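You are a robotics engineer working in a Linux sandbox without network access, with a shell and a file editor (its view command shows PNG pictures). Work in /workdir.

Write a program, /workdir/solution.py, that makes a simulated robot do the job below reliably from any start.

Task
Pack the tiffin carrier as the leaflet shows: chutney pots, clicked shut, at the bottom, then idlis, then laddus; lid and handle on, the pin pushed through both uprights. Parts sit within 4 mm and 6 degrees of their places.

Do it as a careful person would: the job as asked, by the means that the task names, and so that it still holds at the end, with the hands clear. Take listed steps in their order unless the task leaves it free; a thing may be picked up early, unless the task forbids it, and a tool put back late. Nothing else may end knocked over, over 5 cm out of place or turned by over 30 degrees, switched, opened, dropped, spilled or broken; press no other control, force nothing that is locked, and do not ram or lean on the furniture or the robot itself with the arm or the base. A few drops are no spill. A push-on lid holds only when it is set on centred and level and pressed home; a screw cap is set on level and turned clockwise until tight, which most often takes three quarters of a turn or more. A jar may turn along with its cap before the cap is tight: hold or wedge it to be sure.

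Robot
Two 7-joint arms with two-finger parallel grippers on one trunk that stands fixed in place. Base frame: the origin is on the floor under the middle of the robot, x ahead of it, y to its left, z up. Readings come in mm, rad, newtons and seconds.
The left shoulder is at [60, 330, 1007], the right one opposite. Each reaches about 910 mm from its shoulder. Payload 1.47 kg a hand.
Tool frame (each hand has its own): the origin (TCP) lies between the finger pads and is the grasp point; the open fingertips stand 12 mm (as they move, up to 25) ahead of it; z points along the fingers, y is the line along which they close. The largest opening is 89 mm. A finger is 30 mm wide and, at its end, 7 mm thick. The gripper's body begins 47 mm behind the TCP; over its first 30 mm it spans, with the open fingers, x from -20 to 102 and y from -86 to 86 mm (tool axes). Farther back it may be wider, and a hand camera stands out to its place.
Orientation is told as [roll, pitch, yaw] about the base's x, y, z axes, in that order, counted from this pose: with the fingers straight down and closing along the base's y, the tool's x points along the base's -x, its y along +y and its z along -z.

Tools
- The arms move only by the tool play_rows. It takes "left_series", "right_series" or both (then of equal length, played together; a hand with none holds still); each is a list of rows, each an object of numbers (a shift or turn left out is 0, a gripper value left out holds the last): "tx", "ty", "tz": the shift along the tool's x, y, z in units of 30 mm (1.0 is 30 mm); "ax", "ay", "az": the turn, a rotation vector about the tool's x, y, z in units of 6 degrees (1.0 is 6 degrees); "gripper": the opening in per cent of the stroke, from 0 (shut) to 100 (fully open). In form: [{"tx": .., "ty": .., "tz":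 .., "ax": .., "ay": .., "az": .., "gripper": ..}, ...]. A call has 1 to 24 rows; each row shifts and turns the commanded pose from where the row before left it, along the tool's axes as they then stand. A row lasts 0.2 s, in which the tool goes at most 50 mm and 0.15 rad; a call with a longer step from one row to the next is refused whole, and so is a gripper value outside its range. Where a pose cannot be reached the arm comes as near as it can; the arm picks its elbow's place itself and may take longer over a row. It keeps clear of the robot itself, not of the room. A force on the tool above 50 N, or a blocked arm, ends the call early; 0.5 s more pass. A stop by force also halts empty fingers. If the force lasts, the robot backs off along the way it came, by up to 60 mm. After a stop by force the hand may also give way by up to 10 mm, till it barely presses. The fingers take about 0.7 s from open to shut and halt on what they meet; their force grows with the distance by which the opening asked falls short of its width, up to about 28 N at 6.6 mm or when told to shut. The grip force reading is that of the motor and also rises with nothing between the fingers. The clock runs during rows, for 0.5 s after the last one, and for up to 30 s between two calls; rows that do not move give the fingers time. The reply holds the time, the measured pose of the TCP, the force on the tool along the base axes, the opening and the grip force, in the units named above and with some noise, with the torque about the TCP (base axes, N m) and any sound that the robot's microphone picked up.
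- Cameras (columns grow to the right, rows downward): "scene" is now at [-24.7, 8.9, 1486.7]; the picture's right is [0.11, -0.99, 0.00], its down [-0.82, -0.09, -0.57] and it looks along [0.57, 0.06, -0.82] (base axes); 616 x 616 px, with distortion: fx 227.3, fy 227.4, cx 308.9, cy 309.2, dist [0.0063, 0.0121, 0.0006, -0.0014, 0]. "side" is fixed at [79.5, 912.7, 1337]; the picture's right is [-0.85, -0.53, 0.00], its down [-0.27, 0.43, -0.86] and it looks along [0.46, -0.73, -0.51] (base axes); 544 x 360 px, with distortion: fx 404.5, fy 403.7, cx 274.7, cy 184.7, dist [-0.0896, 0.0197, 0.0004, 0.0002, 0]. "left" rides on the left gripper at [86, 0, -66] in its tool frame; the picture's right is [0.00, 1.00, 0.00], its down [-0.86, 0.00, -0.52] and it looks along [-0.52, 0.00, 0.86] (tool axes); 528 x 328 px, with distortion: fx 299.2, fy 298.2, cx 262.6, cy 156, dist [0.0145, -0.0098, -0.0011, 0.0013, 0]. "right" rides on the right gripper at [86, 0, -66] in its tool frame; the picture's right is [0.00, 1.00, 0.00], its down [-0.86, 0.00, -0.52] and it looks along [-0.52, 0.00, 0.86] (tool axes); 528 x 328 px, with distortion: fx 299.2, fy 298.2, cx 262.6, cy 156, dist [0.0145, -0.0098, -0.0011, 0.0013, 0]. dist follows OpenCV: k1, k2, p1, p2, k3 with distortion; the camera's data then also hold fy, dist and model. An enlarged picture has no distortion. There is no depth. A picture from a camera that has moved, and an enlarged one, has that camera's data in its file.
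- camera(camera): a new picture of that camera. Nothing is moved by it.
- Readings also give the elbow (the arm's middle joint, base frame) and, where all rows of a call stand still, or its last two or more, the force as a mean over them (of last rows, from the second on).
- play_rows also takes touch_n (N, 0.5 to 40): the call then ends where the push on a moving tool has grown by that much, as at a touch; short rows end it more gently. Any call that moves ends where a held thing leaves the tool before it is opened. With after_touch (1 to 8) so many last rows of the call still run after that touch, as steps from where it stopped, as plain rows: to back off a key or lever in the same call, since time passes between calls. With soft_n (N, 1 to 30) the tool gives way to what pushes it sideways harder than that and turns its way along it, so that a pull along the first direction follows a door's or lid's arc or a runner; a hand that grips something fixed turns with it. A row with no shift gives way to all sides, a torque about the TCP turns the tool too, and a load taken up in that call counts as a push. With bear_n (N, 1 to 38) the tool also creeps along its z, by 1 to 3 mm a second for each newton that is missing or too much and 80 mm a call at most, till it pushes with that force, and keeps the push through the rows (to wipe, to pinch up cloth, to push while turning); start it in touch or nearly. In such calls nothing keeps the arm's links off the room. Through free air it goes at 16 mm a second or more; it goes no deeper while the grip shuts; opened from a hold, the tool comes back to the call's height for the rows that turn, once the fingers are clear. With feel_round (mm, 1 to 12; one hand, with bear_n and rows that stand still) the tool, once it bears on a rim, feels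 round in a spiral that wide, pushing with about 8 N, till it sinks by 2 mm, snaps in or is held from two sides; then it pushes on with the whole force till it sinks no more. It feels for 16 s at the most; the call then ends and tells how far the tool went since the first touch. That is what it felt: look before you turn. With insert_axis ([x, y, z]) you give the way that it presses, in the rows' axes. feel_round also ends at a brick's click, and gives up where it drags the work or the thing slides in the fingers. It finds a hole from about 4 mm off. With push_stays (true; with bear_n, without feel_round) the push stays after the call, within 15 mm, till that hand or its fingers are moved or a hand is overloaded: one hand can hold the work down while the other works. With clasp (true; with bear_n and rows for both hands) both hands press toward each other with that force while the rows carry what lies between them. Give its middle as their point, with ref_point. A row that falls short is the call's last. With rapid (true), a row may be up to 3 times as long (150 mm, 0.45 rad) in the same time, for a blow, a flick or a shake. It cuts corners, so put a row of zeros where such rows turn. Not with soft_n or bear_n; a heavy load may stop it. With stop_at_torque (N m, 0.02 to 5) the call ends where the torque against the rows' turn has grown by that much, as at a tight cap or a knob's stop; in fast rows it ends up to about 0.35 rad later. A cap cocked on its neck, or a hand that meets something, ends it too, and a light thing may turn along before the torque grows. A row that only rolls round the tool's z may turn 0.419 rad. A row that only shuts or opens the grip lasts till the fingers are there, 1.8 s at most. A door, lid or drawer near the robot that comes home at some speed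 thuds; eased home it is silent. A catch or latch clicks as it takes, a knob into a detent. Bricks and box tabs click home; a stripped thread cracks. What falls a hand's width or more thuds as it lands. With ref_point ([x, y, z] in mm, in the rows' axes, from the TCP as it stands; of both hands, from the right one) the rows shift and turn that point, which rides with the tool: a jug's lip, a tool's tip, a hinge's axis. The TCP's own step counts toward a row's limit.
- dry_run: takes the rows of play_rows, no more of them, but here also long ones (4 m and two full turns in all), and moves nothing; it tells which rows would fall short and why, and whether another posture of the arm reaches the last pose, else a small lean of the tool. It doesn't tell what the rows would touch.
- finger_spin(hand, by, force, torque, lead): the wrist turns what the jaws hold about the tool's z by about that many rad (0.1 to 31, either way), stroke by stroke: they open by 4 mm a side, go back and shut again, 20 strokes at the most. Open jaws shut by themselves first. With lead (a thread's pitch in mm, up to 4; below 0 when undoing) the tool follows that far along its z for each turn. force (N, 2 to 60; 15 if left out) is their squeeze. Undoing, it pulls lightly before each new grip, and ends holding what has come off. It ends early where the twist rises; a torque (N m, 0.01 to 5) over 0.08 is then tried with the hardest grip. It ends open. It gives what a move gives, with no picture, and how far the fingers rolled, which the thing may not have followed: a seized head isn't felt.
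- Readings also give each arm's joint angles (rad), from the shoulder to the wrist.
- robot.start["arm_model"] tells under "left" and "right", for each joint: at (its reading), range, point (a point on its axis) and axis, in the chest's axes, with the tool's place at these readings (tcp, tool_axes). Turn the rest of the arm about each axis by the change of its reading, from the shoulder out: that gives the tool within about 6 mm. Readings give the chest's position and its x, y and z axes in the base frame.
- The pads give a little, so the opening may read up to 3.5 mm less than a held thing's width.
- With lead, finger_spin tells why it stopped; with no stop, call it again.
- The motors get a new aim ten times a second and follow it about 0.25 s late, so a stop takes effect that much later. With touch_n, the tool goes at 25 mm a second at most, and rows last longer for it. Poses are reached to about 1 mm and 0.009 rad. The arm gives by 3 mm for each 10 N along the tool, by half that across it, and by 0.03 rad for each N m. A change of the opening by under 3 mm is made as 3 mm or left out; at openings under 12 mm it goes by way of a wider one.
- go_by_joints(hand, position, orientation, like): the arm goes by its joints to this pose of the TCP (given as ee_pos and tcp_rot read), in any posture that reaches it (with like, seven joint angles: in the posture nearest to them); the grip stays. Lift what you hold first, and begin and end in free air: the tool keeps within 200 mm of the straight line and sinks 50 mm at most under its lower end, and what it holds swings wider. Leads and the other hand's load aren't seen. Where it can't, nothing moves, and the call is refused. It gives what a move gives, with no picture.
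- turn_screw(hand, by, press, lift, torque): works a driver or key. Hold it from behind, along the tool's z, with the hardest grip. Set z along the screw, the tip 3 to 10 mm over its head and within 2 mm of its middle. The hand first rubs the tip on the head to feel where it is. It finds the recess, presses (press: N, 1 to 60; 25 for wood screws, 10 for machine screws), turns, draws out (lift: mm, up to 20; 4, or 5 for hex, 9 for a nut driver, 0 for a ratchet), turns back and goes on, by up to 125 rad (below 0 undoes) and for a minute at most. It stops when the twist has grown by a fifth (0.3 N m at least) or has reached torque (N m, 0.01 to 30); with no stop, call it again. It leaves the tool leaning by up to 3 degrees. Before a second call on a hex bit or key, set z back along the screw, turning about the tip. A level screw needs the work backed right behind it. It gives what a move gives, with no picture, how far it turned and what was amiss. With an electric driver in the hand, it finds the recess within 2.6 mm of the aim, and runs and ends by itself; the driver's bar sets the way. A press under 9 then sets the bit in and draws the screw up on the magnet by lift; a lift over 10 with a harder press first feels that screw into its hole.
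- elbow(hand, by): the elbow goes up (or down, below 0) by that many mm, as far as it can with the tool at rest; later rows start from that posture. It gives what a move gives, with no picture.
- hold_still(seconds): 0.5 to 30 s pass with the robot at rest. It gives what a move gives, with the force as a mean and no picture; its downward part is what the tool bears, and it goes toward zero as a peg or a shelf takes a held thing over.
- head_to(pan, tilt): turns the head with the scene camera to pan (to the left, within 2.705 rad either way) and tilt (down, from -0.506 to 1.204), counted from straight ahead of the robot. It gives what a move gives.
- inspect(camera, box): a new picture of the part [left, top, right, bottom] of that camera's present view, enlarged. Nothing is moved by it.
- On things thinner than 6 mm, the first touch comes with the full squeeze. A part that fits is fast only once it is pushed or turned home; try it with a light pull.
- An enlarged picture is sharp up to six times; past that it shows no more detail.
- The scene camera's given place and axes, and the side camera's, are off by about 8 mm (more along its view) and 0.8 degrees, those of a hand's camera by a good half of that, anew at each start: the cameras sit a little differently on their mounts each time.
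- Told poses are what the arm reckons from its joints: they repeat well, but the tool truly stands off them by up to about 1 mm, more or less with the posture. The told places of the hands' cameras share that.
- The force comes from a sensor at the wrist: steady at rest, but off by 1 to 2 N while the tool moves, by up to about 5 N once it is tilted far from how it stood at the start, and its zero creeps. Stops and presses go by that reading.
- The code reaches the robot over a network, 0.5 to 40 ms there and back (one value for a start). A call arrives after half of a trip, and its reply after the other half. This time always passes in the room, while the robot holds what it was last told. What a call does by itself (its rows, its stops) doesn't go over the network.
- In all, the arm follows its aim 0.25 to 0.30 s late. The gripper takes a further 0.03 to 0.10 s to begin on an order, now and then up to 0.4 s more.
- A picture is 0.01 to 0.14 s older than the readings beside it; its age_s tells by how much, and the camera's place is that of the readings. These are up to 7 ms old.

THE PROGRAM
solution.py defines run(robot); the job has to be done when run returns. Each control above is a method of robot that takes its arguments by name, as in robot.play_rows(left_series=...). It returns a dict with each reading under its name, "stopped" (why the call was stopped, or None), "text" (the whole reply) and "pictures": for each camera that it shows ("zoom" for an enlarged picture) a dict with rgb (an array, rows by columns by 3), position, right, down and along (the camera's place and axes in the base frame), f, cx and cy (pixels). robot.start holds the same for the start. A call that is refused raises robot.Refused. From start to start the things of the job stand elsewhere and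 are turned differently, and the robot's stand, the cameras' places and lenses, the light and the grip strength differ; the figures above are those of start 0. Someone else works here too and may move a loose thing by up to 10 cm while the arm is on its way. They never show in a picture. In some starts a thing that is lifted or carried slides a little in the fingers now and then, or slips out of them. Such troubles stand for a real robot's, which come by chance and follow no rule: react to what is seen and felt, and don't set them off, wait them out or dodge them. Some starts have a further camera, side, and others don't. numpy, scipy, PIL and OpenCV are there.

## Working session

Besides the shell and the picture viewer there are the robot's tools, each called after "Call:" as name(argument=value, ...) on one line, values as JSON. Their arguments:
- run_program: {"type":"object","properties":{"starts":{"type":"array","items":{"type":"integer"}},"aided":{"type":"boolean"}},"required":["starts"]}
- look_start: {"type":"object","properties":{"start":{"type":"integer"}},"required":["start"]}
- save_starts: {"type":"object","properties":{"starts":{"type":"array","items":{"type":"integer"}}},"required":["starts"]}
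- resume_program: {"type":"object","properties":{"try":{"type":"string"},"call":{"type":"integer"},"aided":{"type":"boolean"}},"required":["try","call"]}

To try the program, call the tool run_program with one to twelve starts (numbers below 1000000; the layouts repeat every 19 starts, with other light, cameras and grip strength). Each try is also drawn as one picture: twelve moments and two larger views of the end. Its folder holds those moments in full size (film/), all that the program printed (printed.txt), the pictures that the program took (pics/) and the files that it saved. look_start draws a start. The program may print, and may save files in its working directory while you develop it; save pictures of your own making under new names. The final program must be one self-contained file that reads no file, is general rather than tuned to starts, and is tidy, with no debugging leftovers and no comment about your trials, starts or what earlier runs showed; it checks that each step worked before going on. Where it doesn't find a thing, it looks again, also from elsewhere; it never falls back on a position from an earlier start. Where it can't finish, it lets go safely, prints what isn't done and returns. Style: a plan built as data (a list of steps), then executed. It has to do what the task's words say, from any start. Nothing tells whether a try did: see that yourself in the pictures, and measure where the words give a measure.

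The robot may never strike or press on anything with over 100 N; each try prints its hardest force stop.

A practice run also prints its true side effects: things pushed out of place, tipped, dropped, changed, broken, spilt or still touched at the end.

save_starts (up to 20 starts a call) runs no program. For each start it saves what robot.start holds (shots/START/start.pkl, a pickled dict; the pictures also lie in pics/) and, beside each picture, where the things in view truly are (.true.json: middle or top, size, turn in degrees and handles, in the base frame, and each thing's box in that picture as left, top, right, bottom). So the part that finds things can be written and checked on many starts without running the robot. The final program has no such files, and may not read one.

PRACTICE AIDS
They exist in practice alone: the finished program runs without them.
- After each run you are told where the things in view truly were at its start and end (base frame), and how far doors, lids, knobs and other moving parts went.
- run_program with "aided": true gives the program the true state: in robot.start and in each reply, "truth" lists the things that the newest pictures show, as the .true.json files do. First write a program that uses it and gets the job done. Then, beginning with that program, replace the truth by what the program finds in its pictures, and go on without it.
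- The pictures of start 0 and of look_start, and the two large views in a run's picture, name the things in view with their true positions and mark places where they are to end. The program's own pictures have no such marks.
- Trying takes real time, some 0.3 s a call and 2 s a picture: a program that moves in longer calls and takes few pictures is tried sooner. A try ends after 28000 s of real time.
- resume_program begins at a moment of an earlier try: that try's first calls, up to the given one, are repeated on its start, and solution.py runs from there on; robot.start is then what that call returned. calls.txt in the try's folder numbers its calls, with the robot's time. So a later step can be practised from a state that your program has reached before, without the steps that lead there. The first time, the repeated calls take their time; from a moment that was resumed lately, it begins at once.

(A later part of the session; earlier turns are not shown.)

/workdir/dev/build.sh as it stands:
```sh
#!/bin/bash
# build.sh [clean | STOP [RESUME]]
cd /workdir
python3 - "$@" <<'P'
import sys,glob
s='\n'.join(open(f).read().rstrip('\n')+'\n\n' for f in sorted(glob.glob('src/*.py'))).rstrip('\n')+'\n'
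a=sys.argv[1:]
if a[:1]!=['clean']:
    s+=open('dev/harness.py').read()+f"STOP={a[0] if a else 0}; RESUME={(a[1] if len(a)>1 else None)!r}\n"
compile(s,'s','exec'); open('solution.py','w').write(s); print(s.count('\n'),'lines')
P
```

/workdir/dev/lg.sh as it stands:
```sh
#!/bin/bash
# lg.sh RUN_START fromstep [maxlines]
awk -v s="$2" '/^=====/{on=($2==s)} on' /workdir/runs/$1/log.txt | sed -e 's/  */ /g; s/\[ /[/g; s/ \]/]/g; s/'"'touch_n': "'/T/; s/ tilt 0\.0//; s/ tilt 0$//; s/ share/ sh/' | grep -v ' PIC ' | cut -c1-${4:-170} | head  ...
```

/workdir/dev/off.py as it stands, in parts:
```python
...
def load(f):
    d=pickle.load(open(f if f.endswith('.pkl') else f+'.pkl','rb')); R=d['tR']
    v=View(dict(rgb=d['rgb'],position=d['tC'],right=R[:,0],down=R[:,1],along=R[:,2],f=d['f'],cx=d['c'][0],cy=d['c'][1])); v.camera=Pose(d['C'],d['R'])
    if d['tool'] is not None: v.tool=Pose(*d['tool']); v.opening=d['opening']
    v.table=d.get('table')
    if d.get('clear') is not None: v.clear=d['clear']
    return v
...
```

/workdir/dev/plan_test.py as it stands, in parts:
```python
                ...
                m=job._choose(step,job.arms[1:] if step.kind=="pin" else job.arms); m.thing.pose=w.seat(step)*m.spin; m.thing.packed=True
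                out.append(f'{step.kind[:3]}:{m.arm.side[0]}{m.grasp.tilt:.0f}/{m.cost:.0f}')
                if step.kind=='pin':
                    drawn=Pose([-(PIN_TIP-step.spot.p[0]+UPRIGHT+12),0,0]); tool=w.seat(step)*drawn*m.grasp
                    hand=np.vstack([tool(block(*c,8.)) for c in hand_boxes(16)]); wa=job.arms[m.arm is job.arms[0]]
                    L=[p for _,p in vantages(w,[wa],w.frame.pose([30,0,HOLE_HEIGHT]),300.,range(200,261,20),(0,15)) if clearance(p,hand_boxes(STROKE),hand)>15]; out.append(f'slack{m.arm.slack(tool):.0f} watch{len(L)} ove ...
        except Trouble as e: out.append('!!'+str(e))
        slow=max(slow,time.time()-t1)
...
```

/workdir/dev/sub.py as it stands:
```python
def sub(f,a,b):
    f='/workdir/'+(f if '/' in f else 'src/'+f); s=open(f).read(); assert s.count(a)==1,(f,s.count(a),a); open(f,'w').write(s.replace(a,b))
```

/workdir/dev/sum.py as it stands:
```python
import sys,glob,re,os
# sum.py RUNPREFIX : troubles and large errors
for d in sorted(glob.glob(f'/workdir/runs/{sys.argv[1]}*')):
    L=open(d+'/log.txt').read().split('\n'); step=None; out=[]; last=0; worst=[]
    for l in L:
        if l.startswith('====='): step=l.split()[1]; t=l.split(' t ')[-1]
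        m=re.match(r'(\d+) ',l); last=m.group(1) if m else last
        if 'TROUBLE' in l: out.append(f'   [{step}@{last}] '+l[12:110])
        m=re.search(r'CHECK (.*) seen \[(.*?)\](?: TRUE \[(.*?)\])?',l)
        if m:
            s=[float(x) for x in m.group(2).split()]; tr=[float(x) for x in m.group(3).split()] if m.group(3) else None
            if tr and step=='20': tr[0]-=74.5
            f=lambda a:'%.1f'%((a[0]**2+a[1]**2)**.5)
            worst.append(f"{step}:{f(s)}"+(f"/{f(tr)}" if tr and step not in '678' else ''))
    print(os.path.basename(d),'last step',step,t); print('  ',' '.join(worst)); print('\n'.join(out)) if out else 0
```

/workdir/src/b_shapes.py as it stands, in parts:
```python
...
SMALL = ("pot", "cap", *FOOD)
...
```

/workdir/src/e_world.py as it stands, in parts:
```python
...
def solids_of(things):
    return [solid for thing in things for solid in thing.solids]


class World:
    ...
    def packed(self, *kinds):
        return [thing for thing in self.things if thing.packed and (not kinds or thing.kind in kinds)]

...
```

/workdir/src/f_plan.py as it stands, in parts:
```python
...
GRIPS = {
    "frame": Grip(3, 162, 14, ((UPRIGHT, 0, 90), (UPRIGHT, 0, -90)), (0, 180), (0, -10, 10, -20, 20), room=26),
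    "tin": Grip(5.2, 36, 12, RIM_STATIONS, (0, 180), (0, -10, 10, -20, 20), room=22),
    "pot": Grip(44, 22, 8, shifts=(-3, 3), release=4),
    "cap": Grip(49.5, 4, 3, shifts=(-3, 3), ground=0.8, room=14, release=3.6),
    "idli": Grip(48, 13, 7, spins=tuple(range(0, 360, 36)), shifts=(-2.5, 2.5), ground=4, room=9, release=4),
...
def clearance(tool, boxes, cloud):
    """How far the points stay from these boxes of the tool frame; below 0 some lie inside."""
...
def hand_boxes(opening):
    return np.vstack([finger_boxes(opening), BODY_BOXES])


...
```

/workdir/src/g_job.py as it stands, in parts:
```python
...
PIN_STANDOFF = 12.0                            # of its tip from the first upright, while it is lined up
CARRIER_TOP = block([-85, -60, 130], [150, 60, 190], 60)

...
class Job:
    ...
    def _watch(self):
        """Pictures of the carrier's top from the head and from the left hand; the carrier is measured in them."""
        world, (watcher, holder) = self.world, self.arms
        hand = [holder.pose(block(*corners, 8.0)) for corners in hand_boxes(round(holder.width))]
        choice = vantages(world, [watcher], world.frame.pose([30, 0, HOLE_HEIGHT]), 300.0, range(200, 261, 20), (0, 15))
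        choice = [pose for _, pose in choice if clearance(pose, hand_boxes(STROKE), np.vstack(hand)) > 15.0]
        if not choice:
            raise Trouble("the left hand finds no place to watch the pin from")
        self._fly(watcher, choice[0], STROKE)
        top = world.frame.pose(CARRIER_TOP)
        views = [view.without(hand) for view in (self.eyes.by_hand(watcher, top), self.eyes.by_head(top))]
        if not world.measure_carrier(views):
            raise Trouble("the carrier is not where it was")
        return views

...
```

```bash
cd /workdir; python3 - <<'E'
exec(open('/workdir/dev/sub.py').read())
sub('g_job.py','300.0, range(200, 261, 20), (0, 15))','300.0, range(180, 281, 20), (0, 15, 30))')
sub('g_job.py','[150, 60, 190]','[180, 60, 190]')
sub('dev/plan_test.py','range(200,261,20),(0,15)','range(180,281,20),(0,15,30)')
E
python3 dev/plan_test.py 11 | cut -c200-; dev/build.sh 0
```

```text
3 slack90 watch4 over20
2228 lines
```

Call:
run_program(starts=[40,41], aided=true)

```text
start 40: the program ran to its end; ended at 1898 s after 1289 calls; force stops 0; side effects: none; picture: runs/038_start40/film.png
truly, at the start (base frame, mm): tiffin carrier frame middle [706.0, 133.0, 830.0], turned 157.0 degrees; tiffin tin middle [684.0, 308.0, 764.0], turned -78.0 degrees; tiffin tin middle [657.0, 524.0, 764.0], turned -130.0 degrees; tiffin tin middle [462.0, 561.0, 764.0], turned -30.0 degrees; green chutney pot middle [550.0, 340.0, 755.0], turned -113.0 degrees; small idli middle [714.0, -6.0, 755.0], turned -88.0 degrees; boondi laddu middle [641.0, -14.0, 761.0], turned -88.0 degrees; green chutney pot middle [502.0, 258.0, 755.0], turned -58.0 degrees; small idli middle [717.0, -83.0, 755.0], turned -88.0 degrees; boondi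 laddu middle [644.0, -86.0, 761.0], turned -88.0 degrees; green chutney pot middle [558.0, 184.0, 755.0], turned -8.0 degrees; small idli middle [720.0, -160.0, 755.0], turned -88.0 degrees; boondi laddu middle [647.0, -157.0, 761.0], turned -88.0 degrees; tiffin lid middle [498.0, 30.0, 749.0], turned -95.0 degrees; tiffin handle middle [651.0, -275.0, 769.0], turned -179.0 degrees; tiffin locking pin middle [504.0, -252.0, 756.0], turned 177.0 degrees
truly, at the end (base frame, mm): tiffin carrier frame middle [609.0, 104.0, 830.0], turned 90.0 degrees; tiffin tin middle [610.0, 104.0, 768.0], turned -90.0 degrees; tiffin tin middle [610.0, 104.0, 812.0], turned -90.0 degrees; tiffin tin middle [609.0, 104.0, 856.0], turned 90.0 degrees; green chutney pot middle [595.0, 78.0, 763.0], turned -52.0 degrees; small idli middle [639.0, 105.0, 803.0], turned -75.0 degrees; boondi laddu middle [634.0, 104.0, 854.0], turned -114.0 degrees; green chutney pot middle [595.0, 130.0, 763.0], turned -103.0 degrees; small idli middle [595.0, 130.0, 803.0], turned 49.0 degrees; boondi laddu middle [596.0, 126.0, 854.0], turned 28.0 degrees; green chutney pot middle [641.0, 104.0, 763.0], turned 54.0 degrees; small idli middle [595.0, 78.0, 803.0], turned 61.0 degrees; boondi laddu middle [597.0, 82.0, 854.0], turned 169.0 degrees; tiffin lid middle [609.0, 103.0, 884.0], turned 146.0 degrees; tiffin handle middle [610.0, 104.0, 923.0], turned 90.0 degrees; tiffin locking pin middle [507.0, -252.0, 756.0], turned 175.0 degrees
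pack idli 1: the idli does not go down into its place
pack idli 1: the idli does not go down into its place
pack idli 2: the idli is not seen to sit in its place
push the pin through: the right hand was stopped on its way: stopped in row 1 (right hand): the arm was blocked (forearm on something outside); the commanded pose is now the measured one
push the pin through: the pin does not go through the uprights
push the pin through: the pin does not go through the uprights
push the pin through: the pin does not go through the uprights
push the pin through: the pin does not go through the uprights
push the pin through: the pin does not go through the uprights
push the pin through: the pin does not go through the uprights
Not done: push the pin through; clear the hands

start 41: the program ran to its end; ended at 672 s after 365 calls; force stops 0; side effects: none; picture: runs/038_start41/film.png
truly, at the start (base frame, mm): tiffin carrier frame middle [492.0, 125.0, 830.0], turned 2.0 degrees; tiffin tin middle [547.0, 268.0, 764.0], turned 176.0 degrees; tiffin tin middle [653.0, 436.0, 764.0], turned 179.0 degrees; tiffin tin middle [321.0, 561.0, 764.0], turned -38.0 degrees; green chutney pot middle [495.0, 396.0, 755.0], turned -41.0 degrees; small idli middle [622.0, -32.0, 755.0], turned -86.0 degrees; boondi laddu middle [549.0, -42.0, 761.0], turned -86.0 degrees; green chutney pot middle [424.0, 307.0, 755.0], turned -98.0 degrees; small idli middle [627.0, -109.0, 755.0], turned -86.0 degrees; boondi laddu middle [554.0, -114.0, 761.0], turned -86.0 degrees; green chutney pot middle [340.0, 186.0, 755.0], turned 51.0 degrees; small idli middle [632.0, -186.0, 755.0], turned -86.0 degrees; boondi laddu middle [559.0, -185.0, 761.0], turned -86.0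 degrees; tiffin lid middle [349.0, 2.0, 749.0], turned -3.0 degrees; tiffin handle middle [507.0, -293.0, 769.0], turned 177.0 degrees; tiffin locking pin middle [246.0, -133.0, 756.0], turned 176.0 degrees
truly, at the end (base frame, mm): tiffin carrier frame middle [491.0, 125.0, 830.0], turned 91.0 degrees; tiffin tin middle [491.0, 124.0, 768.0], turned 92.0 degrees; tiffin tin middle [653.0, 436.0, 764.0], turned 179.0 degrees; tiffin tin middle [321.0, 561.0, 764.0], turned -38.0 degrees; green chutney pot middle [493.0, 394.0, 755.0], turned -41.0 degrees; small idli middle [622.0, -32.0, 755.0], turned -86.0 degrees; boondi laddu middle [549.0, -42.0, 761.0], turned -86.0 degrees; green chutney pot middle [477.0, 146.0, 763.0], turned -158.0 degrees; small idli middle [627.0, -109.0, 755.0], turned -86.0 degrees; boondi laddu middle [554.0, -114.0, 761.0], turned -86.0 degrees; green chutney pot middle [522.0, 123.0, 763.0], turned -143.0 degrees; small idli middle [632.0, -186.0, 755.0], turned -86.0 degrees; boondi laddu middle [559.0, -185.0, 761.0], turned -86.0 degrees; tiffin lid middle [349.0, 2.0, 749.0], turned -3.0 degrees; tiffin handle middle [507.0, -293.0, 769.0], turned 177.0 degrees; tiffin locking pin middle [246.0, -133.0, 756.0], turned 176.0 degrees
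pack pot 1: the pot is not seen to sit in its place
pack pot 2: the pot slid in the fingers
pack pot 2: the pot slid in the fingers
pack pot 2: the pot slid in the fingers
pack pot 2: the pot slid in the fingers
pack pot 2: the pot slid in the fingers
pack pot 2: the pot slid in the fingers
pack pot 3: the pot slid in the fingers
pack pot 3: the pot slid in the fingers
pack pot 3: the pot slid in the fingers
pack pot 3: the pot slid in the fingers
pack pot 3: the pot slid in the fingers
pack pot 3: the pot slid in the fingers
pack pot 3: the pot slid in the fingers
Not done: pack pot 3; click on cap 1; click on cap 2; click on cap 3; stand the carrier within reach of the tray; put tin 2 in the frame; pack idli 1; pack idli 2; pack idli 3; put tin 3 in the frame; pack laddu 1; pack laddu 2; pack laddu 3; put the lid on; put the handle on; push the pin through; clear the hands
```

```bash
cd /workdir; python3 dev/sum.py 038 | cut -c1-260 | head -40; dev/lg.sh 038_start41 3 70 200; grep -n "held pot" runs/038_start41/log.txt | cut -c1-200
```

```text
038_start40 last step 20 1705.2 cpu 102
   2:0.9/1.0 3:1.3/1.1 4:1.1/0.6 5:1.2/2.3 6:1.2 4:1.0/0.4 7:0.6 8:0.1 10:1.5/1.0 11:0.4/1.5 12:3.0/0.9 12:0.5/0.9 13:1.7/0.6 14:0.9/1.0 15:0.9/1.0 16:1.5/0.2 17:0.9/1.3 18:0.4/1.0 19:0.7/1.0
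   [11@277] the idli does not go down into its place
   [11@319] the idli does not go down into its place
   [12@353] the idli is not seen to sit in its place
   [20@574] the right hand was stopped on its way: stopped in row 1 (right hand): the arm was blocked (forearm
   [20@694] the pin does not go through the uprights
   [20@815] the pin does not go through the uprights
   [20@937] the pin does not go through the uprights
   [20@1058] the pin does not go through the uprights
   [20@1151] the pin does not go through the uprights
   [20@1274] the pin does not go through the uprights
038_start41 last step 5 621.9 cpu 103
   2:1.5/1.0 3:3.8/2.9 3:1.8/2.9 4:1.8/4.6
   [3@89] the pot is not seen to sit in its place
   [4@107] the pot slid in the fingers
   [4@128] the pot slid in the fingers
   [4@147] the pot slid in the fingers
   [4@166] the pot slid in the fingers
   [4@185] the pot slid in the fingers
   [4@204] the pot slid in the fingers
   [5@243] the pot slid in the fingers
   [5@262] the pot slid in the fingers
   [5@281] the pot slid in the fingers
   [5@300] the pot slid in the fingers
   [5@320] the pot slid in the fingers
   [5@339] the pot slid in the fingers
   [5@358] the pot slid in the fingers
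===== 3 pack pot 1 try 0 call 68 t 118.2 cpu 15
 plan pot [338.9 185.9 738.] ('left', array([15., 0., 0.]), array([-179.2, 0. , 0.]), np.float64(3.8)) 2.0 s
69 play l 12 t 123.3 [341. 187.1 955.2] [14.7 0.2 0.] F [0.2 -0.2 -0.2] w 59.7 0.0 E-29,376,1286 
70 play l 6 t 125.1 [341.8 187.3 830.5] [14.8 0.3 0.] F [0. -0.2 -0.2] w 59.7 0.1 E35,343,1303 
 fit pot [341.4 186.3 738.] yaw 0.0 d [0.3 0.4 0.] sup 0.80 sh 1.00 ERR pot [1.4 0.3 -2.] -51
72 play l 10 {T4.0} t 128.4 [344.2 187.1 775.9] [15.3 -0.2 0.] F [0. -0.5 -0.3] w 59.7 0.1 E87,317,1303 
 short 0.5
73 play l 2 t 129.8 [344.3 187. 775.9] [15.3 -0.2 -0.1] F [0.2 -0.5 -0.3] w 43.5 28.1 E87,317,1303 
74 play l 5 t 131.4 [343.7 187.1 830.9] [15.3 -0.2 -0.1] F [0.1 -0.4 -0.7] w 43.5 28.1 E34,343,1302 
75 play l 6 t 133.1 [344.1 187.3 969.3] [15.3 -0.2 -0.1] F [0. -0.7 -0.6] w 43.5 28.0 E-30,379,1285 
76 play l 24 t 138.5 [515.3 124.8 969.5] [178.2 0. -0.2] F [0.2 -0.1 -0.3] w 43.5 27.7 E136,302,1292 
77 play l 1 t 139.2 [518.4 123.8 968.9] [-178.9 -0.2 -0.2] F [-0.3 0.1 -0.3] w 43.5 27.7 E140,301,1292 
 held pot moved [1. -0.1 0.] turn [0. 0. 0.] sure 0.45 ERR pot [-1.5 0.1 -2.1] -51 tilt 0 WAS pot [-0.5 0. -2.1] -51
 fit rim [493.4 122.6 742.] yaw -89.1 d [0.6 -0.5 0.] sup 0.65 sh 0.79 ERR tin [2.4 -1.4 -2.] -1
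 fit upright [492.1 124.5 738.] yaw -89.2 d [-1. 0.4 0.] sup 0.60 sh 1.00 ERR frame [1.1 -0.5 -2.] -0
80 play l 6 t 141.4 [520.5 122.9 839.] [-178.9 -0.2 -0.2] F [-0.2 -0.4 -0.7] w 43.5 27.6 E187,288,1273 
 held pot moved [-0.1 0.1 0.] turn [0. -0. 0.] sure 0.56 ERR pot [-1.3 0.1 -2.] -51 tilt 0 WAS pot [-1.4 0.2 -2.] -51
 fit rim [491.5 122.5 742.] yaw -89.1 d [0.2 0.4 0.] sup 0.62 sh 0.73 ERR tin [0.5 -1.5 -2.] -1
 fit upright [491.4 124.7 738.] yaw -89.2 d [1.1 0.3 0.] sup 0.63 sh 0.14 ERR frame [0.4 -0.3 -2.] -0
83 play l 1 t 142.4 [516.7 122.3 833.7] [-178.9 -0.2 -0.2] F [-0.1 -0.3 -0.3] w 43.5 28.5 E187,288,1273 
84 play l 17 {T4.0} t 146.2 [519. 122.3 784.5] [-178.9 -0.2 -0.2] F [-0.2 -0.6 0.2] w 43.5 28.2 E213,280,1256 ['stopped in row 15 ']
 short 0.6
85 play l 2 t 147.3 [518.1 122.2 784.8] [-178.9 -0.2 -0.2] F [-0.1 -0.6 -0.2] w 47.6 0.1 E213,281,1258 
86 play l 5 t 148.9 [518.3 122.5 839.6] [-178.9 -0.1 -0.2] F [-0.2 -0.4 0.] w 47.6 0.0 E185,289,1273 
87 play l 5 t 150.5 [519.1 123.2 955.9] [-178.9 -0.4 -0.1] F [0.1 -0.1 -0.1] w 47.6 0.1 E144,300,1291 
88 play l 5 t 152.0 [481.5 125.8 1022.5] [-179.7 19.9 0.2] F [0.3 -0.1 -0.3] w 88.7 0.1 E30,324,1303 
 fit rim [492.6 124.4 742.] yaw -89.1 d [-0.5 0.9 0.] sup 0.70 sh 1.00 ERR tin [1.6 0.4 -2.] -1
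 fit upright [492.3 125.7 738.] yaw -88.0 d [1. -0.6 0.] sup 0.57 sh 1.00 ERR frame [1.3 0.7 -2.] 1
 fit pot [524.3 122.3 746.] yaw 167.0 d [-0. -0.6 0.] sup 0.57 sh 1.00 ERR pot [2.3 -0.7 -2.] -50
 CHECK pack pot 1 seen [2. -3.2 0.] TRUE [1.4 -2.5 0.] yaw -54.0 tilt 0 FAR
!!! TROUBLE the pot is not seen to sit in its place
===== 3 pack pot 1 try 1 call 89 t 152.0 cpu 18
90 play l 11 t 154.9 [381.2 340.1 1200.4] [-120.2 0. -0.1] F [-0.1 -0.3 -0.3] w 88.7 0.0 E-11,325,1296 
 fit rim [491.4 124.3 742.] yaw -87.9 d [-0. -0.1 0.] sup 0.94 sh 0.44 ERR tin [0.4 0.3 -2.] 0
 fit upright [491.6 125.5 738.] yaw -88.5 d [0.5 -0.1 0.] sup 0.58 sh 0.50 ERR frame [0.6 0.5 -2.] 1
94 play l 11 t 163.6 [483.3 125.4 1021.3] [180. 20. 0.] F [0.1 0.1 -0.1] w 88.7 0.2 E33,323,1302 
 fit rim [492.8 122. 742.] yaw -88.4 d [-0. -0.9 0.] sup 0.59 sh 1.00 ERR tin [1.8 -2. -2.] -0
 fit upright [492.2 124.3 738.] yaw -88.9 d [-0.9 1.1 0.] sup 0.56 sh 1.00 ERR frame [1.2 -0.7 -2.] 0
 fit pot [524.1 122. 746.] yaw 166.1 d [-0.4 -0.5 0.] sup 0.57 sh 1.00 ERR pot [2.1 -1. -2.] -51
 CHECK pack pot 1 seen [1.7 -0.5 0.] TRUE [1.4 -2.5 0.] yaw -54.0 tilt 0 
135:    held pot moved [ 1.  -0.1  0. ] turn [0. 0. 0.] sure 0.45 ERR pot [-1.5  0.1 -2.1] -51 tilt 0 WAS pot [-0.5  0.  -2.1] -51 tilt 0
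143:    held pot moved [-0.1  0.1  0. ] turn [ 0. -0.  0.] sure 0.56 ERR pot [-1.3  0.1 -2. ] -51 tilt 0 WAS pot [-1.4  0.2 -2. ] -51 tilt 0
191:    held pot moved [1.3 0.3 0. ] turn [ 0. -0.  0.] sure 0.32 ERR pot [ 0.1  1.5 -2. ] -82 tilt 0 WAS pot [ 1.   0.5 -2. ] -82 tilt 0
199:    held pot moved [-1.7 -0.3  2. ] turn [ 0.   0.6 -0. ] sure 0.72 ERR pot [ 0.7 -0.2  0.6] -82 tilt 0 WAS pot [-0.4  1.2 -1.4] -82 tilt 0
231:    held pot moved [-1.  -0.1  2. ] turn [-0.   0.7 -0. ] sure 0.71 ERR pot [ 1.2 -0.3  0.3] -81 tilt 0 WAS pot [ 0.6  0.5 -1.7] -81 tilt 0
261:    held pot moved [-0.7 -0.1  2.1] turn [-0.   0.7  0. ] sure 0.73 ERR pot [ 1.6 -0.4  0.6] -81 tilt 0 WAS pot [ 1.1  0.1 -1.5] -81 tilt 0
291:    held pot moved [-1.4 -0.1  2. ] turn [ 0.   0.7 -0. ] sure 0.72 ERR pot [1.  0.2 0.5] -81 tilt 0 WAS pot [ 0.2  1.3 -1.5] -81 tilt 0
321:    held pot moved [-1.1 -0.1  2. ] turn [-0.   0.7  0. ] sure 0.71 ERR pot [ 1.3 -0.4  0.1] -82 tilt 0 WAS pot [ 0.7  0.5 -1.8] -82 tilt 0
351:    held pot moved [-0.8 -0.1  2. ] turn [0.  0.7 0. ] sure 0.72 ERR pot [ 0.9 -0.1  0.2] -81 tilt 0 WAS pot [ 0.4  0.6 -1.8] -81 tilt 0
381:    held pot moved [ 2.  -0.1  0. ] turn [ 0.  0. -0.] sure 0.52 ERR pot [-0.4  2.3 -1.8] -80 tilt 0 WAS pot [ 0.6  0.5 -1.8] -80 tilt 0
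389:    held pot moved [ 0.2 -0.1  0. ] turn [0. 0. 0.] sure 0.56 ERR pot [-1.   2.5 -1.3] -80 tilt 0 WAS pot [-1.   2.3 -1.3] -80 tilt 0
424:    held pot moved [-1.3  0.   2.2] turn [-0.   0.9  0. ] sure 0.85 ERR pot [1.1 0.2 0.3] 41 tilt 0 WAS pot [ 0.4 -0.9 -1.9] 41 tilt 0
454:    held pot moved [0.3 0.1 2.2] turn [ 0.   0.9 -0. ] sure 0.82 ERR pot [0.9 0.5 0.3] 40 tilt 0 WAS pot [ 1.   0.7 -1.9] 40 tilt 0
484:    held pot moved [-1.3 -0.1  2.4] turn [0.  0.9 0. ] sure 0.82 ERR pot [0.9 0.9 0.3] 41 tilt 0 WAS pot [ 0.3 -0.3 -2. ] 41 tilt 0
514:    held pot moved [ 1.7  0.1 -0.1] turn [-0.   3.7 -0. ] sure 0.55 ERR pot [ 0.5 -0.6 -1.7] 41 tilt 0 WAS pot [ 1.2  0.9 -1.6] 41 tilt 0
545:    held pot moved [-1.5  0.   2.3] turn [ 0.   0.9 -0. ] sure 0.83 ERR pot [0.9 0.4 1. ] 41 tilt 0 WAS pot [ 0.1 -0.9 -1.3] 41 tilt 0
575:    held pot moved [-1.7 -0.   2.3] turn [-0.  1. -0.] sure 0.82 ERR pot [0.9 0.4 0.9] 41 tilt 0 WAS pot [ 0.1 -1.1 -1.4] 41 tilt 0
605:    held pot moved [-1.6 -0.   2.3] turn [-0.   0.9 -0. ] sure 0.83 ERR pot [1.4 0.5 0.1] 42 tilt 0 WAS pot [ 0.7 -0.9 -2.2] 42 tilt 0
```

```bash
cd /workdir; python3 - <<'E'
import pickle,glob,re,numpy as np
from scipy.spatial.transform import Rotation as R
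np.set_printoptions(precision=1,suppress=True,linewidth=200)
for f in sorted(glob.glob('runs/*/state01.pkl'))[-32:]:
    d=pickle.load(open(f,'rb')); m=d['mounting']
    print(f[5:16],'z %.2f'%d['top'][0,2],*[f"{k[0]} {m[k][0]} {np.degrees(R.from_matrix(m[k][1]).as_rotvec())}" for k in ('left','right')])
E
dev/lg.sh 038_start41 0 40 150
```

```text
024_start21 z 739.65 l [0.8 5.  0.1] [ 0.4 -0.6 -0.2] r [ 0.2  2.1 -3.1] [-0.3  0.   0.1]
027_start19 z 739.13 l [ 4.8 -0.9 -9.1] [ 0.3  0.7 -0.6] r [-4.6  1.8 -0.5] [ 0.2  0.1 -0.2]
027_start21 z 739.49 l [ 0.4  5.2 -0.4] [ 0.5 -0.6 -0.1] r [-0.4  2.  -3.8] [-0.4  0.1 -0. ]
027_start49 z 738.60 l [-0.5 -1.2 -6.3] [ 0.5  0.4 -0.3] r [ 2.6 -4.1  3. ] [-0.1  0.1  0.3]
029_start19 z 739.35 l [ 5.5 -0.5 -9.3] [ 0.4  0.6 -0.4] r [-4.4  1.5 -0.4] [ 0.1  0.1 -0.3]
029_start30 z 738.91 l [-2.4 -3.   1.8] [-0.1  0.4 -0.1] r [-0.6 -4.  -9.2] [-0.   0.1 -0.7]
030_start19 z 738.83 l [ 4.2 -0.7 -9.3] [ 0.3  0.8 -0.7] r [-4.2  1.1 -0.5] [ 0.1  0.1 -0.1]
030_start30 z 739.13 l [-3.5 -2.8  1.8] [-0.1  0.5 -0.4] r [-0.8 -4.6 -9. ] [-0.1  0.1 -0.7]
031_start19 z 739.06 l [ 5.8 -1.4 -9.6] [ 0.2  0.5 -0.4] r [-4.2  1.6  0.1] [ 0.1  0.1 -0.2]
031_start30 z 739.64 l [-1.1 -2.7  1.8] [-0.1  0.2  0.3] r [-0.2 -3.8 -8.3] [-0.1  0.  -1.1]
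033_start19 z 739.93 l [ 6.  -1.3 -9.6] [ 0.2  0.5 -0.2] r [-4.1  1.4  0.1] [ 0.1  0.1 -0. ]
033_start30 z 740.30 l [-1.5 -2.9  1.7] [-0.2  0.2  0. ] r [ 0.5 -4.3 -8.5] [-0.1 -0.1 -0.5]
035_start38 z 739.84 l [1.6 1.4 3. ] [-0.1 -0.2  0.4] r [-0.5  2.2 -8. ] [ 0.2  0.4 -0.2]
035_start39 z 739.77 l [-0.4  2.3 -5.5] [-0.3  0.3 -0.9] r [ 0.9  3.4 -5.1] [-0.2  0.2 -0.2]
035_start40 z 740.10 l [ 0.2 -1.3 -4.8] [0.1 0.3 0.2] r [-3.   1.5  2. ] [ 0.3  0.  -0.2]
035_start41 z 739.35 l [-3.5  0.8  1.7] [ 0.4 -0.1  0.2] r [2.5 1.2 6.4] [-0.1  0.1 -0.2]
035_start42 z 740.55 l [-3.8  0.1 -3. ] [ 0.3 -0.   0.1] r [-2.3  2.2  0.1] [-0.2 -0.2  0.3]
035_start43 z 740.25 l [2.3 4.1 1.9] [-0.1 -0.4 -0.5] r [-0.7  1.2 -1.7] [-0.4 -0.1  0.1]
035_start44 z 739.97 l [ 0.2 -1.4 -0.8] [ 0.1 -0.2  0.1] r [-5.1  1.1  1.8] [-0.7  0.3 -0.3]
035_start45 z 739.50 l [ 0.3  2.4 -0.7] [-0.3  0.1 -0.1] r [ 2.7  2.4 -5.5] [-0.1  0.3 -0.2]
038_start40 z 739.88 l [ 0.2 -1.3 -4.8] [0.1 0.3 0.2] r [-2.9  1.6  2.1] [ 0.4 -0.   0. ]
038_start41 z 738.01 l [-3.7  1.2  1.6] [ 0.7 -0.1  0.2] r [2.6 1.1 6.5] [-0.2  0.1 -0.3]
===== 0 look at the table try 0 call 0 t 0 cpu 1
1 play r 19 t 4.4 [379.6 -340.4 1198.9] [-120.2 0.1 0.] F [0. 0.2 0.1] w 88.7 0.1 E-13,-358,1293 
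2 play l 19 t 8.8 [379.9 340. 1200.4] [-120. 0. 0.2] F [0.1 -0.1 -0.3] w 88.7 0.1 E5,240,1284 
3 head_to {'pan': 0.1, 'tilt': 0.95}
8 play l 10 t 12.7 [374.2 390.4 1000.] [-59.9 0. -0.3] F [-0.3 0.1 -0.4] w 60.0 0.0 E10,170,1254 
11 play l 1 t 13.5 [374.5 390.3 1025.2] [-60. 0. -0.2] F [-0.1 -0.1 0.] w 60.0 0.0 E8,172,1254 
12 go_b l 0 {'hand': 'left', 'position': [374.5, 390.3, 1025.2], 'orientation': [-0.003, 0.0, -1.048], 'like': [-0.2629999999999995, -0.53123202662531
13 play l 5 t 16.7 [423.1 305.5 1012.2] [-60. 19.8 0.3] F [-0.7 0. -0.1] w 60.0 0.0 E47,304,1303 
15 play l 19 t 21.1 [545.4 294.8 1008.5] [180. 0.1 -0.1] F [-0.2 -0.3 0.1] w 60.0 0.1 E121,327,1298 
17 play l 5 t 22.7 [442.3 295.4 1012.] [179.9 20.1 -0.2] F [-0.3 0. -0.3] w 60.0 0.0 E-58,318,1279 
19 play l 18 t 26.9 [423.7 283.9 1012.1] [60. 20.3 -0.2] F [-0.6 -0.2 0.3] w 60.0 0.1 E43,373,1300 
21 play l 5 t 28.4 [374.7 199.8 1000.5] [59.9 0. 0.1] F [0.4 -0.2 0.2] w 60.0 0.1 E-5,384,1292 
 fit outline [377.1 393.3 1001.7] yaw 120.0 tilt 0.2 d [-0.2 -0.6 -0.9] sup 0.94 sh 1.00 
 fit outline [374.2 390.1 1000.1] yaw 120.0 tilt 0.2 d [0. -0.2 0.] sup 0.98 sh 1.00 
23 play l 11 t 32.2 [380.2 340.1 1200.4] [119.9 -0.1 0.3] F [-0.2 -0.3 -0.2] w 60.0 0.1 E-10,361,1295 
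24 play r 11 t 34.9 [374.7 -79.6 999.1] [-59.8 0.1 0.] F [0.1 0.1 -0.2] w 60.0 0.1 E41,-339,1304 
27 play r 5 t 36.5 [423.9 -164.3 1011.8] [-59.9 19.9 0.] F [0. 0.5 0.1] w 60.0 0.0 E57,-345,1303 
29 play r 19 t 40.9 [545.5 -175.7 1008.3] [179.9 -0.2 -0.1] F [0. 0.1 -0.2] w 60.0 0.0 E141,-304,1291 
31 play r 5 t 42.5 [442.1 -174.5 1011.8] [179.9 20.2 0.1] F [-0.2 0.3 -0.2] w 60.0 0.1 E-15,-358,1294 
33 play r 18 t 46.6 [423.7 -186.7 1011.8] [59.8 20. -0.2] F [-0.1 -0.4 -0.1] w 60.0 0.1 E90,-306,1302 
35 play r 5 t 48.2 [374.6 -270.7 999.5] [60.2 0. 0.2] F [0.6 -0.3 -0.2] w 60.0 0.1 E-46,-321,1285 
 fit outline [370. -77.1 1003.9] yaw 120.2 tilt 0.1 d [0.5 -0.4 -0.9] sup 0.95 sh 1.00 
 fit outline [374.7 -79.5 999.1] yaw 120.2 tilt 0.1 d [-0. 0. 0.] sup 0.95 sh 1.00 
37 play r 10 t 52.0 [379.7 -340.6 1199.5] [120. -0.2 -0.1] F [0.3 0.1 -0.6] w 60.0 0.0 E-13,-351,1294 
```

```bash
cd /workdir; grep -n " PIC left\| PIC right" runs/038_start41/log.txt | sed -n '20,28p' | tr '\n' ' '; echo; dev/lg.sh 038_start40 11 48 190; dev/lg.sh 038_start40 12 200 190 | grep -B5 CHECK
```

```text
100:60 PIC left 103:61 PIC left 114:68 PIC left 123:71 PIC left 133:78 PIC left 136:79 PIC left 141:81 PIC left 144:82 PIC left 155:89 PIC left 
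===== 11 pack idli 1 try 0 call 254 t 395.3 cpu 33
 plan idli [713.3 -5.8 743.9] ('left', array([163.3, 8. , 0.]), array([-178.3, 8. , -0.]), np.float64(16.3)) 2.3 s
255 play l 13 t 400.9 [697.3 1.8 960.4] [163.2 7.9 0.5] F [0.4 -0.1 -0.2] w 56.7 0.1 E299,225,1151 
256 play l 6 t 402.6 [713.6 -5.8 827.9] [163.2 8.1 0.2] F [0.7 -0.2 -0.2] w 56.7 0.1 E316,220,1111 
 fit <lambda> [714. -5.6 743.9] yaw 91.3 d [0.1 0.2 0.] sup 1.00 sh 1.00 ERR idli [-0. 0.4 -0.1] -1
258 play l 10 {T4.0} t 406.0 [714.7 -5.9 772.7] [163.3 8.1 0.2] F [0.3 -0.2 -0.4] w 56.7 0.0 E323,217,1089 
 short -0.3
259 play l 4 t 407.5 [714.6 -5.9 772.6] [163.3 8.1 0.2] F [0.4 -0.1 -0.4] w 45.8 0.0 E323,217,1089 
260 hold [0.4, -0.1, -0.4] 0.0 [0.2, 0.1, 0.3] 0.0 
261 play l 1 t 409.5 [714.6 -5.9 772.7] [163.3 8.1 0.2] F [0.4 0. -0.3] w 53.9 0.1 E323,217,1089 
262 play l 4 t 411.0 [714.6 -5.9 772.7] [163.3 8.1 0.2] F [0.3 -0.1 -0.2] w 45.5 1.5 E323,217,1089 
263 hold [0.3, -0.1, -0.3] 1.2 [0.3, 0.2, 0.4] 0.0 
264 play l 5 t 413.6 [714.9 -5.6 828.2] [163.3 8.2 0.2] F [0.6 0.1 -0.5] w 45.1 0.8 E317,219,1108 
265 play l 6 t 415.3 [698.1 2.7 961.8] [163.3 8.2 0.2] F [0.4 -0.3 -0.6] w 45.1 0.9 E297,224,1153 
266 play l 5 t 417.0 [636.2 104.6 961.9] [-178.3 8.1 0.2] F [0.3 0.3 -0.7] w 45.1 0.8 E221,288,1253 
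 fit rim [606.8 104.5 787.9] yaw 91.9 d [-0. 0.1 0.] sup 0.77 sh 0.57 ERR tin [0.8 0.5 -0.1] -0
 fit upright [606. 103.4 739.9] yaw -88.5 d [-0.9 0.4 0.] sup 0.61 sh 0.89 ERR frame [0. 0.4 -0.1] 0
268 play l 5 t 418.7 [636.3 104.6 875.9] [-178.4 8.1 0.2] F [0.4 0. -0.8] w 45.1 1.2 E241,283,1238 
 fit rim [606.4 104.3 787.9] yaw 91.7 d [0.1 0.3 0.] sup 0.88 sh 0.53 ERR tin [0.4 0.3 -0.1] -0
 fit upright [605.3 103.4 739.9] yaw -88.5 d [-0.3 0.2 0.] sup 0.76 sh 0.10 ERR frame [-0.7 0.4 -0.1] 0
270 play l 1 t 419.6 [633.4 104.7 870.3] [-178.3 8. 0.2] F [0.3 0. -0.6] w 45.1 1.1 E241,283,1239 
271 play l 12 {T2.5} t 421.6 [635.6 105.2 846.6] [-178.4 8.1 0.2] F [0.3 0.1 -0.6] w 45.1 0.8 E250,281,1231 ['stopped in row 7 ']
 short 25.4
272 play l 5 t 423.2 [635.9 104.1 961.4] [-178.9 8.2 -0.2] F [0.6 -0.1 -0.9] w 45.5 0.7 E221,286,1254 
 fit rim [607.5 104.7 787.9] yaw 91.7 d [0.1 -0.1 0.] sup 0.74 sh 0.58 ERR tin [-0.5 0.7 -0.1] 1
 fit upright [605.6 103.7 739.9] yaw -88.5 d [-1.1 0.2 0.] sup 0.67 sh 0.88 ERR frame [-0.4 0.7 -0.1] 1
274 play l 5 t 424.9 [636.4 105. 875.1] [-178.4 8. 0.2] F [0.7 -0.1 -0.8] w 45.5 1.3 E240,282,1238 
 fit rim [607.9 104.3 787.9] yaw 91.7 d [-0.1 0.1 0.] sup 0.87 sh 0.54 ERR tin [-0.1 0.3 -0.1] 1
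 fit upright [605.7 103.6 739.9] yaw -88.5 d [-0.4 0.2 0.] sup 0.76 sh 0.11 ERR frame [-0.3 0.6 -0.1] 1
276 play l 1 t 425.7 [634. 104.8 870.5] [-178.4 8. 0.2] F [0.4 0. -0.6] w 45.5 1.0 E241,281,1239 
277 play l 12 {T2.5} t 427.7 [635.7 104.2 846.4] [-178.5 7.9 0.2] F [-1.9 0.1 -1.] w 45.1 1.1 E250,280,1230 ['stopped in row 7 ']
 short 25.2
!!! TROUBLE the idli does not go down into its place
===== 11 pack idli 1 try 1 call 277 t 427.7 cpu 36
278 play l 4 t 429.1 [636.9 104.6 877.3] [-178.4 8.1 0.2] F [0.3 -0.1 -0.6] w 45.5 1.3 E239,282,1239 
279 play l 5 t 430.6 [637.1 104.3 961.7] [-178.4 8.1 0.2] F [0.4 0.2 -0.7] w 45.5 0.9 E221,285,1253 
280 play l 5 t 432.2 [699.2 2.1 961.7] [162.9 8.1 -0.3] F [0.4 -0.4 -0.5] w 45.5 0.2 E299,221,1148 
281 play l 6 t 433.9 [714.8 -6.4 827.2] [163.1 7.9 0.2] F [0.4 0.1 -0.8] w 45.5 0.8 E316,218,1107 
282 play l 10 {T2.5} t 437.1 [715.3 -5.8 773.1] [163. 8. 0.2] F [0.1 0.1 -0.6] w 45.5 1.1 E322,216,1087 
 short 0.4
283 play l 2 t 438.1 [715.3 -5.6 773.] [163.1 8. 0.2] F [0.2 0. -0.4] w 49.3 0.1 E322,216,1087 
284 play l 5 t 439.6 [715.1 -5.9 827.5] [163. 7.9 0.2] F [0.7 0.2 -0.4] w 49.3 0.1 E316,218,1106 
285 play l 6 t 441.5 [699.1 1.6 961.] [163.1 8.1 0.2] F [0.1 0.1 0.] w 49.3 0.0 E298,222,1149 
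286 play l 16 t 445.2 [378. 338.2 1199.9] [-119.7 0.1 0.2] F [0.6 -0.1 -0.7] w 49.3 0.1 E-16,325,1294 
287 play l 1 t 446.0 [380.4 341.1 1200.] [-120.3 0.1 0.1] F [0.4 0. -0.4] w 49.3 0.0 E-13,325,1296 
 fit rim [607. 103.3 787.9] yaw 91.7 d [1. 0.1 0.] sup 0.78 sh 0.33 ERR tin [-1. -0.7 -0.1] 1
 fit upright [605. 102.8 739.9] yaw -86.2 d [-0.3 0.4 0.] sup 0.65 sh 0.38 ERR frame [-2. -0.2 -0.1] 3
 plan idli [714.1 -5.2 743.9] ('left', array([163., 8., 0.]), array([-176.2, 8. , 0.]), np.float64(13.6)) 1.9 s
 fit rim [609.7 103.5 787.9] yaw 91.4 d [-0. -0. 0.] sup 0.88 sh 1.00 ERR tin [-0.3 -0.5 -0.1] 0
 fit upright [609.3 102.7 739.9] yaw -89.2 d [0.6 0.4 0.] sup 0.46 sh 1.00 ERR frame [0.3 -0.3 -0.1] -0
 fit <lambda> [638.1 104.5 791.9] yaw 0.8 d [0.4 -1.1 0.] sup 0.64 sh 1.00 ERR idli [0.1 -0.5 -0.1] 75
 check pack idli 1 seen [-0.6 1.1 0.] TRUE [-0.3 1.5 0.] yaw 15.0 tilt 0 
 fit <lambda> [595.5 131.1 791.9] yaw -131.2 d [-0.3 0.2 0.] sup 0.56 sh 1.00 ERR idli [1.5 2.1 -0.1] -0
 CHECK pack idli 2 seen [1.9 -2.3 0.] TRUE [0.7 -0.5 0.] yaw -42.0 tilt 0 FAR
--
 fit rim [609.5 104.1 787.9] yaw 91.1 d [-0.1 0.2 0.] sup 0.88 sh 1.00 ERR tin [-0.5 0.1 -0.1] 0
 fit upright [608.7 103.3 739.9] yaw -88.7 d [-0.9 -0.4 0.] sup 0.44 sh 1.00 ERR frame [-0.3 0.3 -0.1] 0
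 fit <lambda> [637.7 105.4 791.9] yaw 1.3 d [0.4 -0.5 0.] sup 0.63 sh 1.00 ERR idli [-0.3 0.4 -0.1] 75
 check pack idli 1 seen [-0.6 1. 0.] TRUE [-0.3 1.5 0.] yaw 15.0 tilt 0 
 fit <lambda> [593.5 129.1 791.9] yaw -130.6 d [0.6 -0.3 0.] sup 0.83 sh 1.00 ERR idli [-0.5 0.1 -0.1] 0
 CHECK pack idli 2 seen [0.5 0.2 0.] TRUE [0.7 -0.5 0.] yaw -42.0 tilt 0 
```

```bash
cd /workdir; python3 - <<'E'
exec(open('/workdir/dev/sub.py').read())
sub('dev/plan_test.py','''                out.append(f'{step.kind[:3]}:{m.arm.side[0]}{m.grasp.tilt:.0f}/{m.cost:.0f}')
''','''                out.append(f'{step.kind[:3]}:{m.arm.side[0]}{m.grasp.tilt:.0f}/{m.cost:.0f}')
                if step.kind in SMALL:
                    g=GRIPS[step.kind]; tool=m.thing.pose*m.grasp; gap=lambda ts,o:min([clearance(tool,hand_boxes(o),c) for c in solids_of(ts)]+[20])
                    others=[t for t in w.packed(*SMALL) if t is not m.thing]
                    out[-1]+='(w%.1f n%.1f u%.0f)'%(gap([w.tier],g.width),gap(others,g.width),gap([w.frame],g.width))
''')
E
(python3 dev/plan_test.py 0 1 2 | tr -s ' ' | sed 's/tin:[^ ]* //g; s/lid:.*//') ; dev/lg.sh 038_start40 20 45 200
```

```text
0 18s/2 [l 47mm 3 -> 593,41] pot:l0/3(w4.7 n20.0 u8) pot:l8/8(w4.0 n2.6 u2) pot:l8/9(w4.0 n2.6 u2) cap:l12/18(w1.0 n2.8 u9) cap:l12/11(w3.0 n0.5 u6) cap:l12/13(w3.0 n0.5 u6) [l 111mm 0 -> 503,106] idl:r4/11(w0.7 n15.9 u7) idl:r12/9(w3.4 n2.0 u6) idl:r12/12(w3.4 n2.0 u7) lad:r0/4(w7.4 n20.0 u6) lad:r8/6(w4.9 n5.1 u6) lad:r8/7(w4.9 n5.1 u6) 
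1 25s/5 [l 78mm -85 -> 626,56] pot:l0/3(w4.7 n20.0 u8) pot:l8/9(w4.0 n2.6 u2) pot:l8/10(w4.0 n2.6 u2) cap:l0/6(w3.2 n2.8 u8) cap:l8/11(w2.9 n0.6 u3) cap:l8/13(w2.9 n0.6 u3) idl:r8/20(w0.6 n15.4 u7) idl:r16/14(w3.1 n2.0 u3) FETCHr idl:l12/8(w3.4 n2.0 u7) lad:r8/7(w4.4 n20.0 u6) lad:r16/8(w4.2 n3.9 u9) lad:r0/13(w2.6 n-0.1 u5) 
2 21s/5 [l 104mm -67 -> 605,103] pot:l4/5(w4.4 n20.0 u7) pot:l8/8(w4.0 n2.6 u2) pot:l8/9(w4.0 n2.6 u2) cap:l0/6(w3.2 n2.8 u8) cap:l12/11(w3.0 n0.5 u6) cap:l8/13(w2.9 n0.6 u3) idl:l8/16(w0.6 n15.4 u7) idl:r12/11(w3.4 n2.0 u6) FETCHr idl:l12/9(w3.4 n2.0 u7) lad:l0/6(w4.0 n20.0 u8) lad:l12/7(w8.0 n2.4 u8) lad:l22/10(w4.3 n2.6 u9) 
===== 20 push the pin through try 0 call 539 t 881.2 cpu 69
 plan pin [503.1 -326. 755.9] ('right', array([-91.2, 0. , 0.]), array([-89.5, 0. , 0.]), np.float64(3.7)) 0.1 s
540 play r 15 t 885.0 [609.4 15.2 1016.9] [-89.5 0.1 0.2] F [0. -0.4 0.5] w 59.5 0.0 E259,-221,1199 
 fit lid [609. 101.7 874.9] yaw -119.4 d [-0.2 0.6 0.] sup 0.99 sh 0.25 ERR lid [0. -1.3 -0.1] -85
 fit upright [608.8 102.4 739.9] yaw -89.5 d [0.2 0.3 0.] sup 0.78 sh 0.16 ERR frame [-0.2 -1.6 -0.1] 1
542 play r 8 t 887.4 [431.4 -89.1 992.1] [-58.2 0.1 0.3] F [0.1 -0.1 0.5] w 33.6 0.1 E71,-311,1303 
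543 play r 16 t 891.1 [501.7 -331.4 822.9] [-91.3 0. 0.1] F [0. -0.2 0.5] w 33.6 0.1 E151,-330,1290 
 fit pin [502.2 -326.4 755.9] yaw 88.7 d [0.7 1.2 0.] sup 0.82 sh 0.62 ERR pin [-0.2 0.1 7.9] -88 tilt 90
545 play r 10 {T4.0} t 894.5 [501. -331. 767.5] [-91.3 0. 0.1] F [0.2 -0.2 0.5] w 33.6 0.0 E189,-329,1275 
 short -0.4
546 play r 2 t 896.0 [501. -331. 767.5] [-91.3 0. 0.1] F [0.2 -0.2 0.7] w 15.7 28.0 E189,-329,1275 
547 play r 5 t 897.5 [501.3 -331.9 823.] [-91.3 0. 0.1] F [0.1 -0.2 0.2] w 15.7 28.0 E152,-330,1290 
548 play r 7 t 899.5 [501.2 -331.2 992.2] [-91.3 0. 0.1] F [0.2 -0.4 0.2] w 15.7 27.8 E80,-329,1303 
549 play r 15 t 903.0 [587.9 -82. 991.3] [-83.8 0. 0.2] F [0.1 -0.2 0.3] w 15.7 27.9 E208,-276,1260 
550 play r 8 t 905.2 [610.8 -138.6 913.6] [-89.5 -0.2 -0.1] F [0.4 -0.2 0.9] w 15.7 28.6 E224,-288,1252 
551 play l 11 t 908.7 [574.5 60.2 1102.4] [-160.1 29.8 -0.1] F [1.1 0. -0.7] w 88.9 0.1 E130,287,1293 
 fit lid [609.1 103.3 874.9] yaw -119.4 d [0.6 0.1 0.] sup 0.77 sh 0.65 ERR lid [0.1 0.3 -0.1] -85
 fit upright [609.2 103.1 739.9] yaw -89.5 d [0.5 -0.7 0.] sup 0.73 sh 0.35 ERR frame [0.2 -0.9 -0.1] 1
 fit upright [609.1 103.1 740.] yaw -89.6 d [-0.1 -0. 0.1] sup 0.56 sh 1.00 ERR frame [0.1 -0.9 -0.] 0
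 fit shaft [610.5 -133. 903.] yaw 90.4 tilt 0.4 d [-0.1 0.8 1.1] sup 0.62 sh 0.80 ERR pin [-0. 0.5 9.4] 77 tilt 90
554 play r 1 t 909.9 [610.4 -138. 912.3] [-89.5 -0.6 -0.1] F [-0.1 0.1 -0.3] w 15.7 27.9 E225,-287,1251 
555 hold [1.2, -0.3, -0.7] 0.0 [0.1, -0.2, 0.1] 28.0 
556 play r 24 {T2.5} t 912.7 [611. -140.1 913.8] [-89.5 -1.2 0.4] F [0.1 -0.1 0.3] w 15.7 27.2 E268,-385,1213 ['the right forearm leant on something, up to 31 N', 'stopped in row 1 the arm was blocked
557 hold [1.1, -0.4, -0.8] 0.1 [0.0, -0.1, 0.3] 27.6 ['the right forearm leant on something, up to 9 N']
558 play r 24 {T2.5} t 919.1 [609.9 -61.6 912.1] [-89.4 -0.2 0.] F [0. -0.7 2.] w 15.7 28.1 E290,-341,1194 ['the right forearm leant on something, up to 11 N']
559 play r 24 {T2.5} t 920.0 [609.8 -60.5 912.3] [-89.5 -0.3 0.] F [-0.1 -0.3 1.4] w 15.7 27.7 E292,-340,1194 ['right hand out of reach, approached as far as the arm can: row 2 (row 2: th']
560 hold [1.1, -0.2, -0.9] 0.2 [-0.1, 0.0, 1.3] 28.1 
561 play r 24 {T2.5} t 921.8 [609.8 -60.6 912.3] [-89.5 -0.3 0.] F [-0.1 0.1 1.2] w 15.7 27.9 E291,-339,1194 ['right hand out of reach, approached as far as the arm can: row 1 (row 1: th']
562 hold [0.9, -0.1, -1.0] 0.1 [-0.1, -0.1, 1.3] 27.8 
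563 play r 24 {T2.5} t 923.5 [609.8 -60.6 912.3] [-89.5 -0.4 0.] F [-0.1 -0.2 1.2] w 15.7 28.2 E291,-339,1194 ['right hand out of reach, approached as far as the arm can: row 1 (row 1: th']
564 hold [1.1, -0.1, -0.9] 0.0 [-0.1, -0.2, 1.1] 28.1 
565 play r 24 {T2.5} t 925.3 [609.9 -60.6 912.3] [-89.5 -0.4 0.] F [0. -0.3 1.] w 15.7 27.4 E291,-339,1194 ['right hand out of reach, approached as far as the arm can: row 1 (row 1: th']
566 hold [1.1, -0.2, -0.7] 0.0 [0.0, -0.3, 1.0] 27.7 
567 play r 24 {T2.5} t 927.1 [609.9 -60.6 912.3] [-89.5 -0.4 0.] F [-0.1 -0.2 1.] w 15.7 28.3 E291,-339,1194 ['right hand out of reach, approached as far as the arm can: row 1 (row 1: th']
568 hold [1.1, -0.1, -0.8] 0.1 [0.0, -0.3, 1.0] 28.1 
569 play r 9 t 930.5 [610.3 -137.7 913.3] [-89.5 -0.9 0.1] F [-0.1 -0.2 0.3] w 15.7 27.4 E268,-382,1213 
570 play l 1 t 932.0 [575.2 59. 1102.] [-160.1 29.8 -0.1] F [1.2 -0.2 -0.8] w 88.9 0.0 E132,286,1292 
 fit lid [609. 103.1 874.9] yaw -119.4 d [-0.1 0.8 0.] sup 0.78 sh 0.65 ERR lid [-0. 0.1 -0.1] -85
 fit upright [609.3 103.1 739.9] yaw -89.5 d [0.2 0.2 0.] sup 0.80 sh 0.29 ERR frame [0.3 -0.9 -0.1] 0
 fit upright [609.1 103.1 739.6] yaw -89.5 d [-0.1 0.1 -0.3] sup 0.66 sh 1.00 ERR frame [0.1 -0.9 -0.4] 1
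 fit shaft [610.2 -133. 903.3] yaw 90.4 tilt 1.7 d [-0.1 -0.5 0.7] sup 0.59 sh 0.79 ERR pin [-0.3 -0.5 9.1] 32 tilt 89
573 play r 1 t 933.1 [610.6 -132.4 914.2] [-89.1 0.7 0.2] F [-0.1 -0.1 0.6] w 15.7 27.6 E268,-386,1212 ['the right forearm leant on something, up to 29 N']
574 play r 1 t 934.2 [609.7 -129.4 913.1] [-88.2 0.9 0.6] F [0.2 -0.2 0.5] w 15.7 28.2 E268,-386,1212 ['the right forearm leant on something, up to 59 N', 'stopped in row 1 the arm was blocked (forear
!!! TROUBLE the right hand was stopped on its way: stopped in row 1 (right hand): the arm was blocked (forearm on something outside); the commanded pose is now the measured one
===== 20 push the pin through try 1 call 574 t 934.2 cpu 71
```

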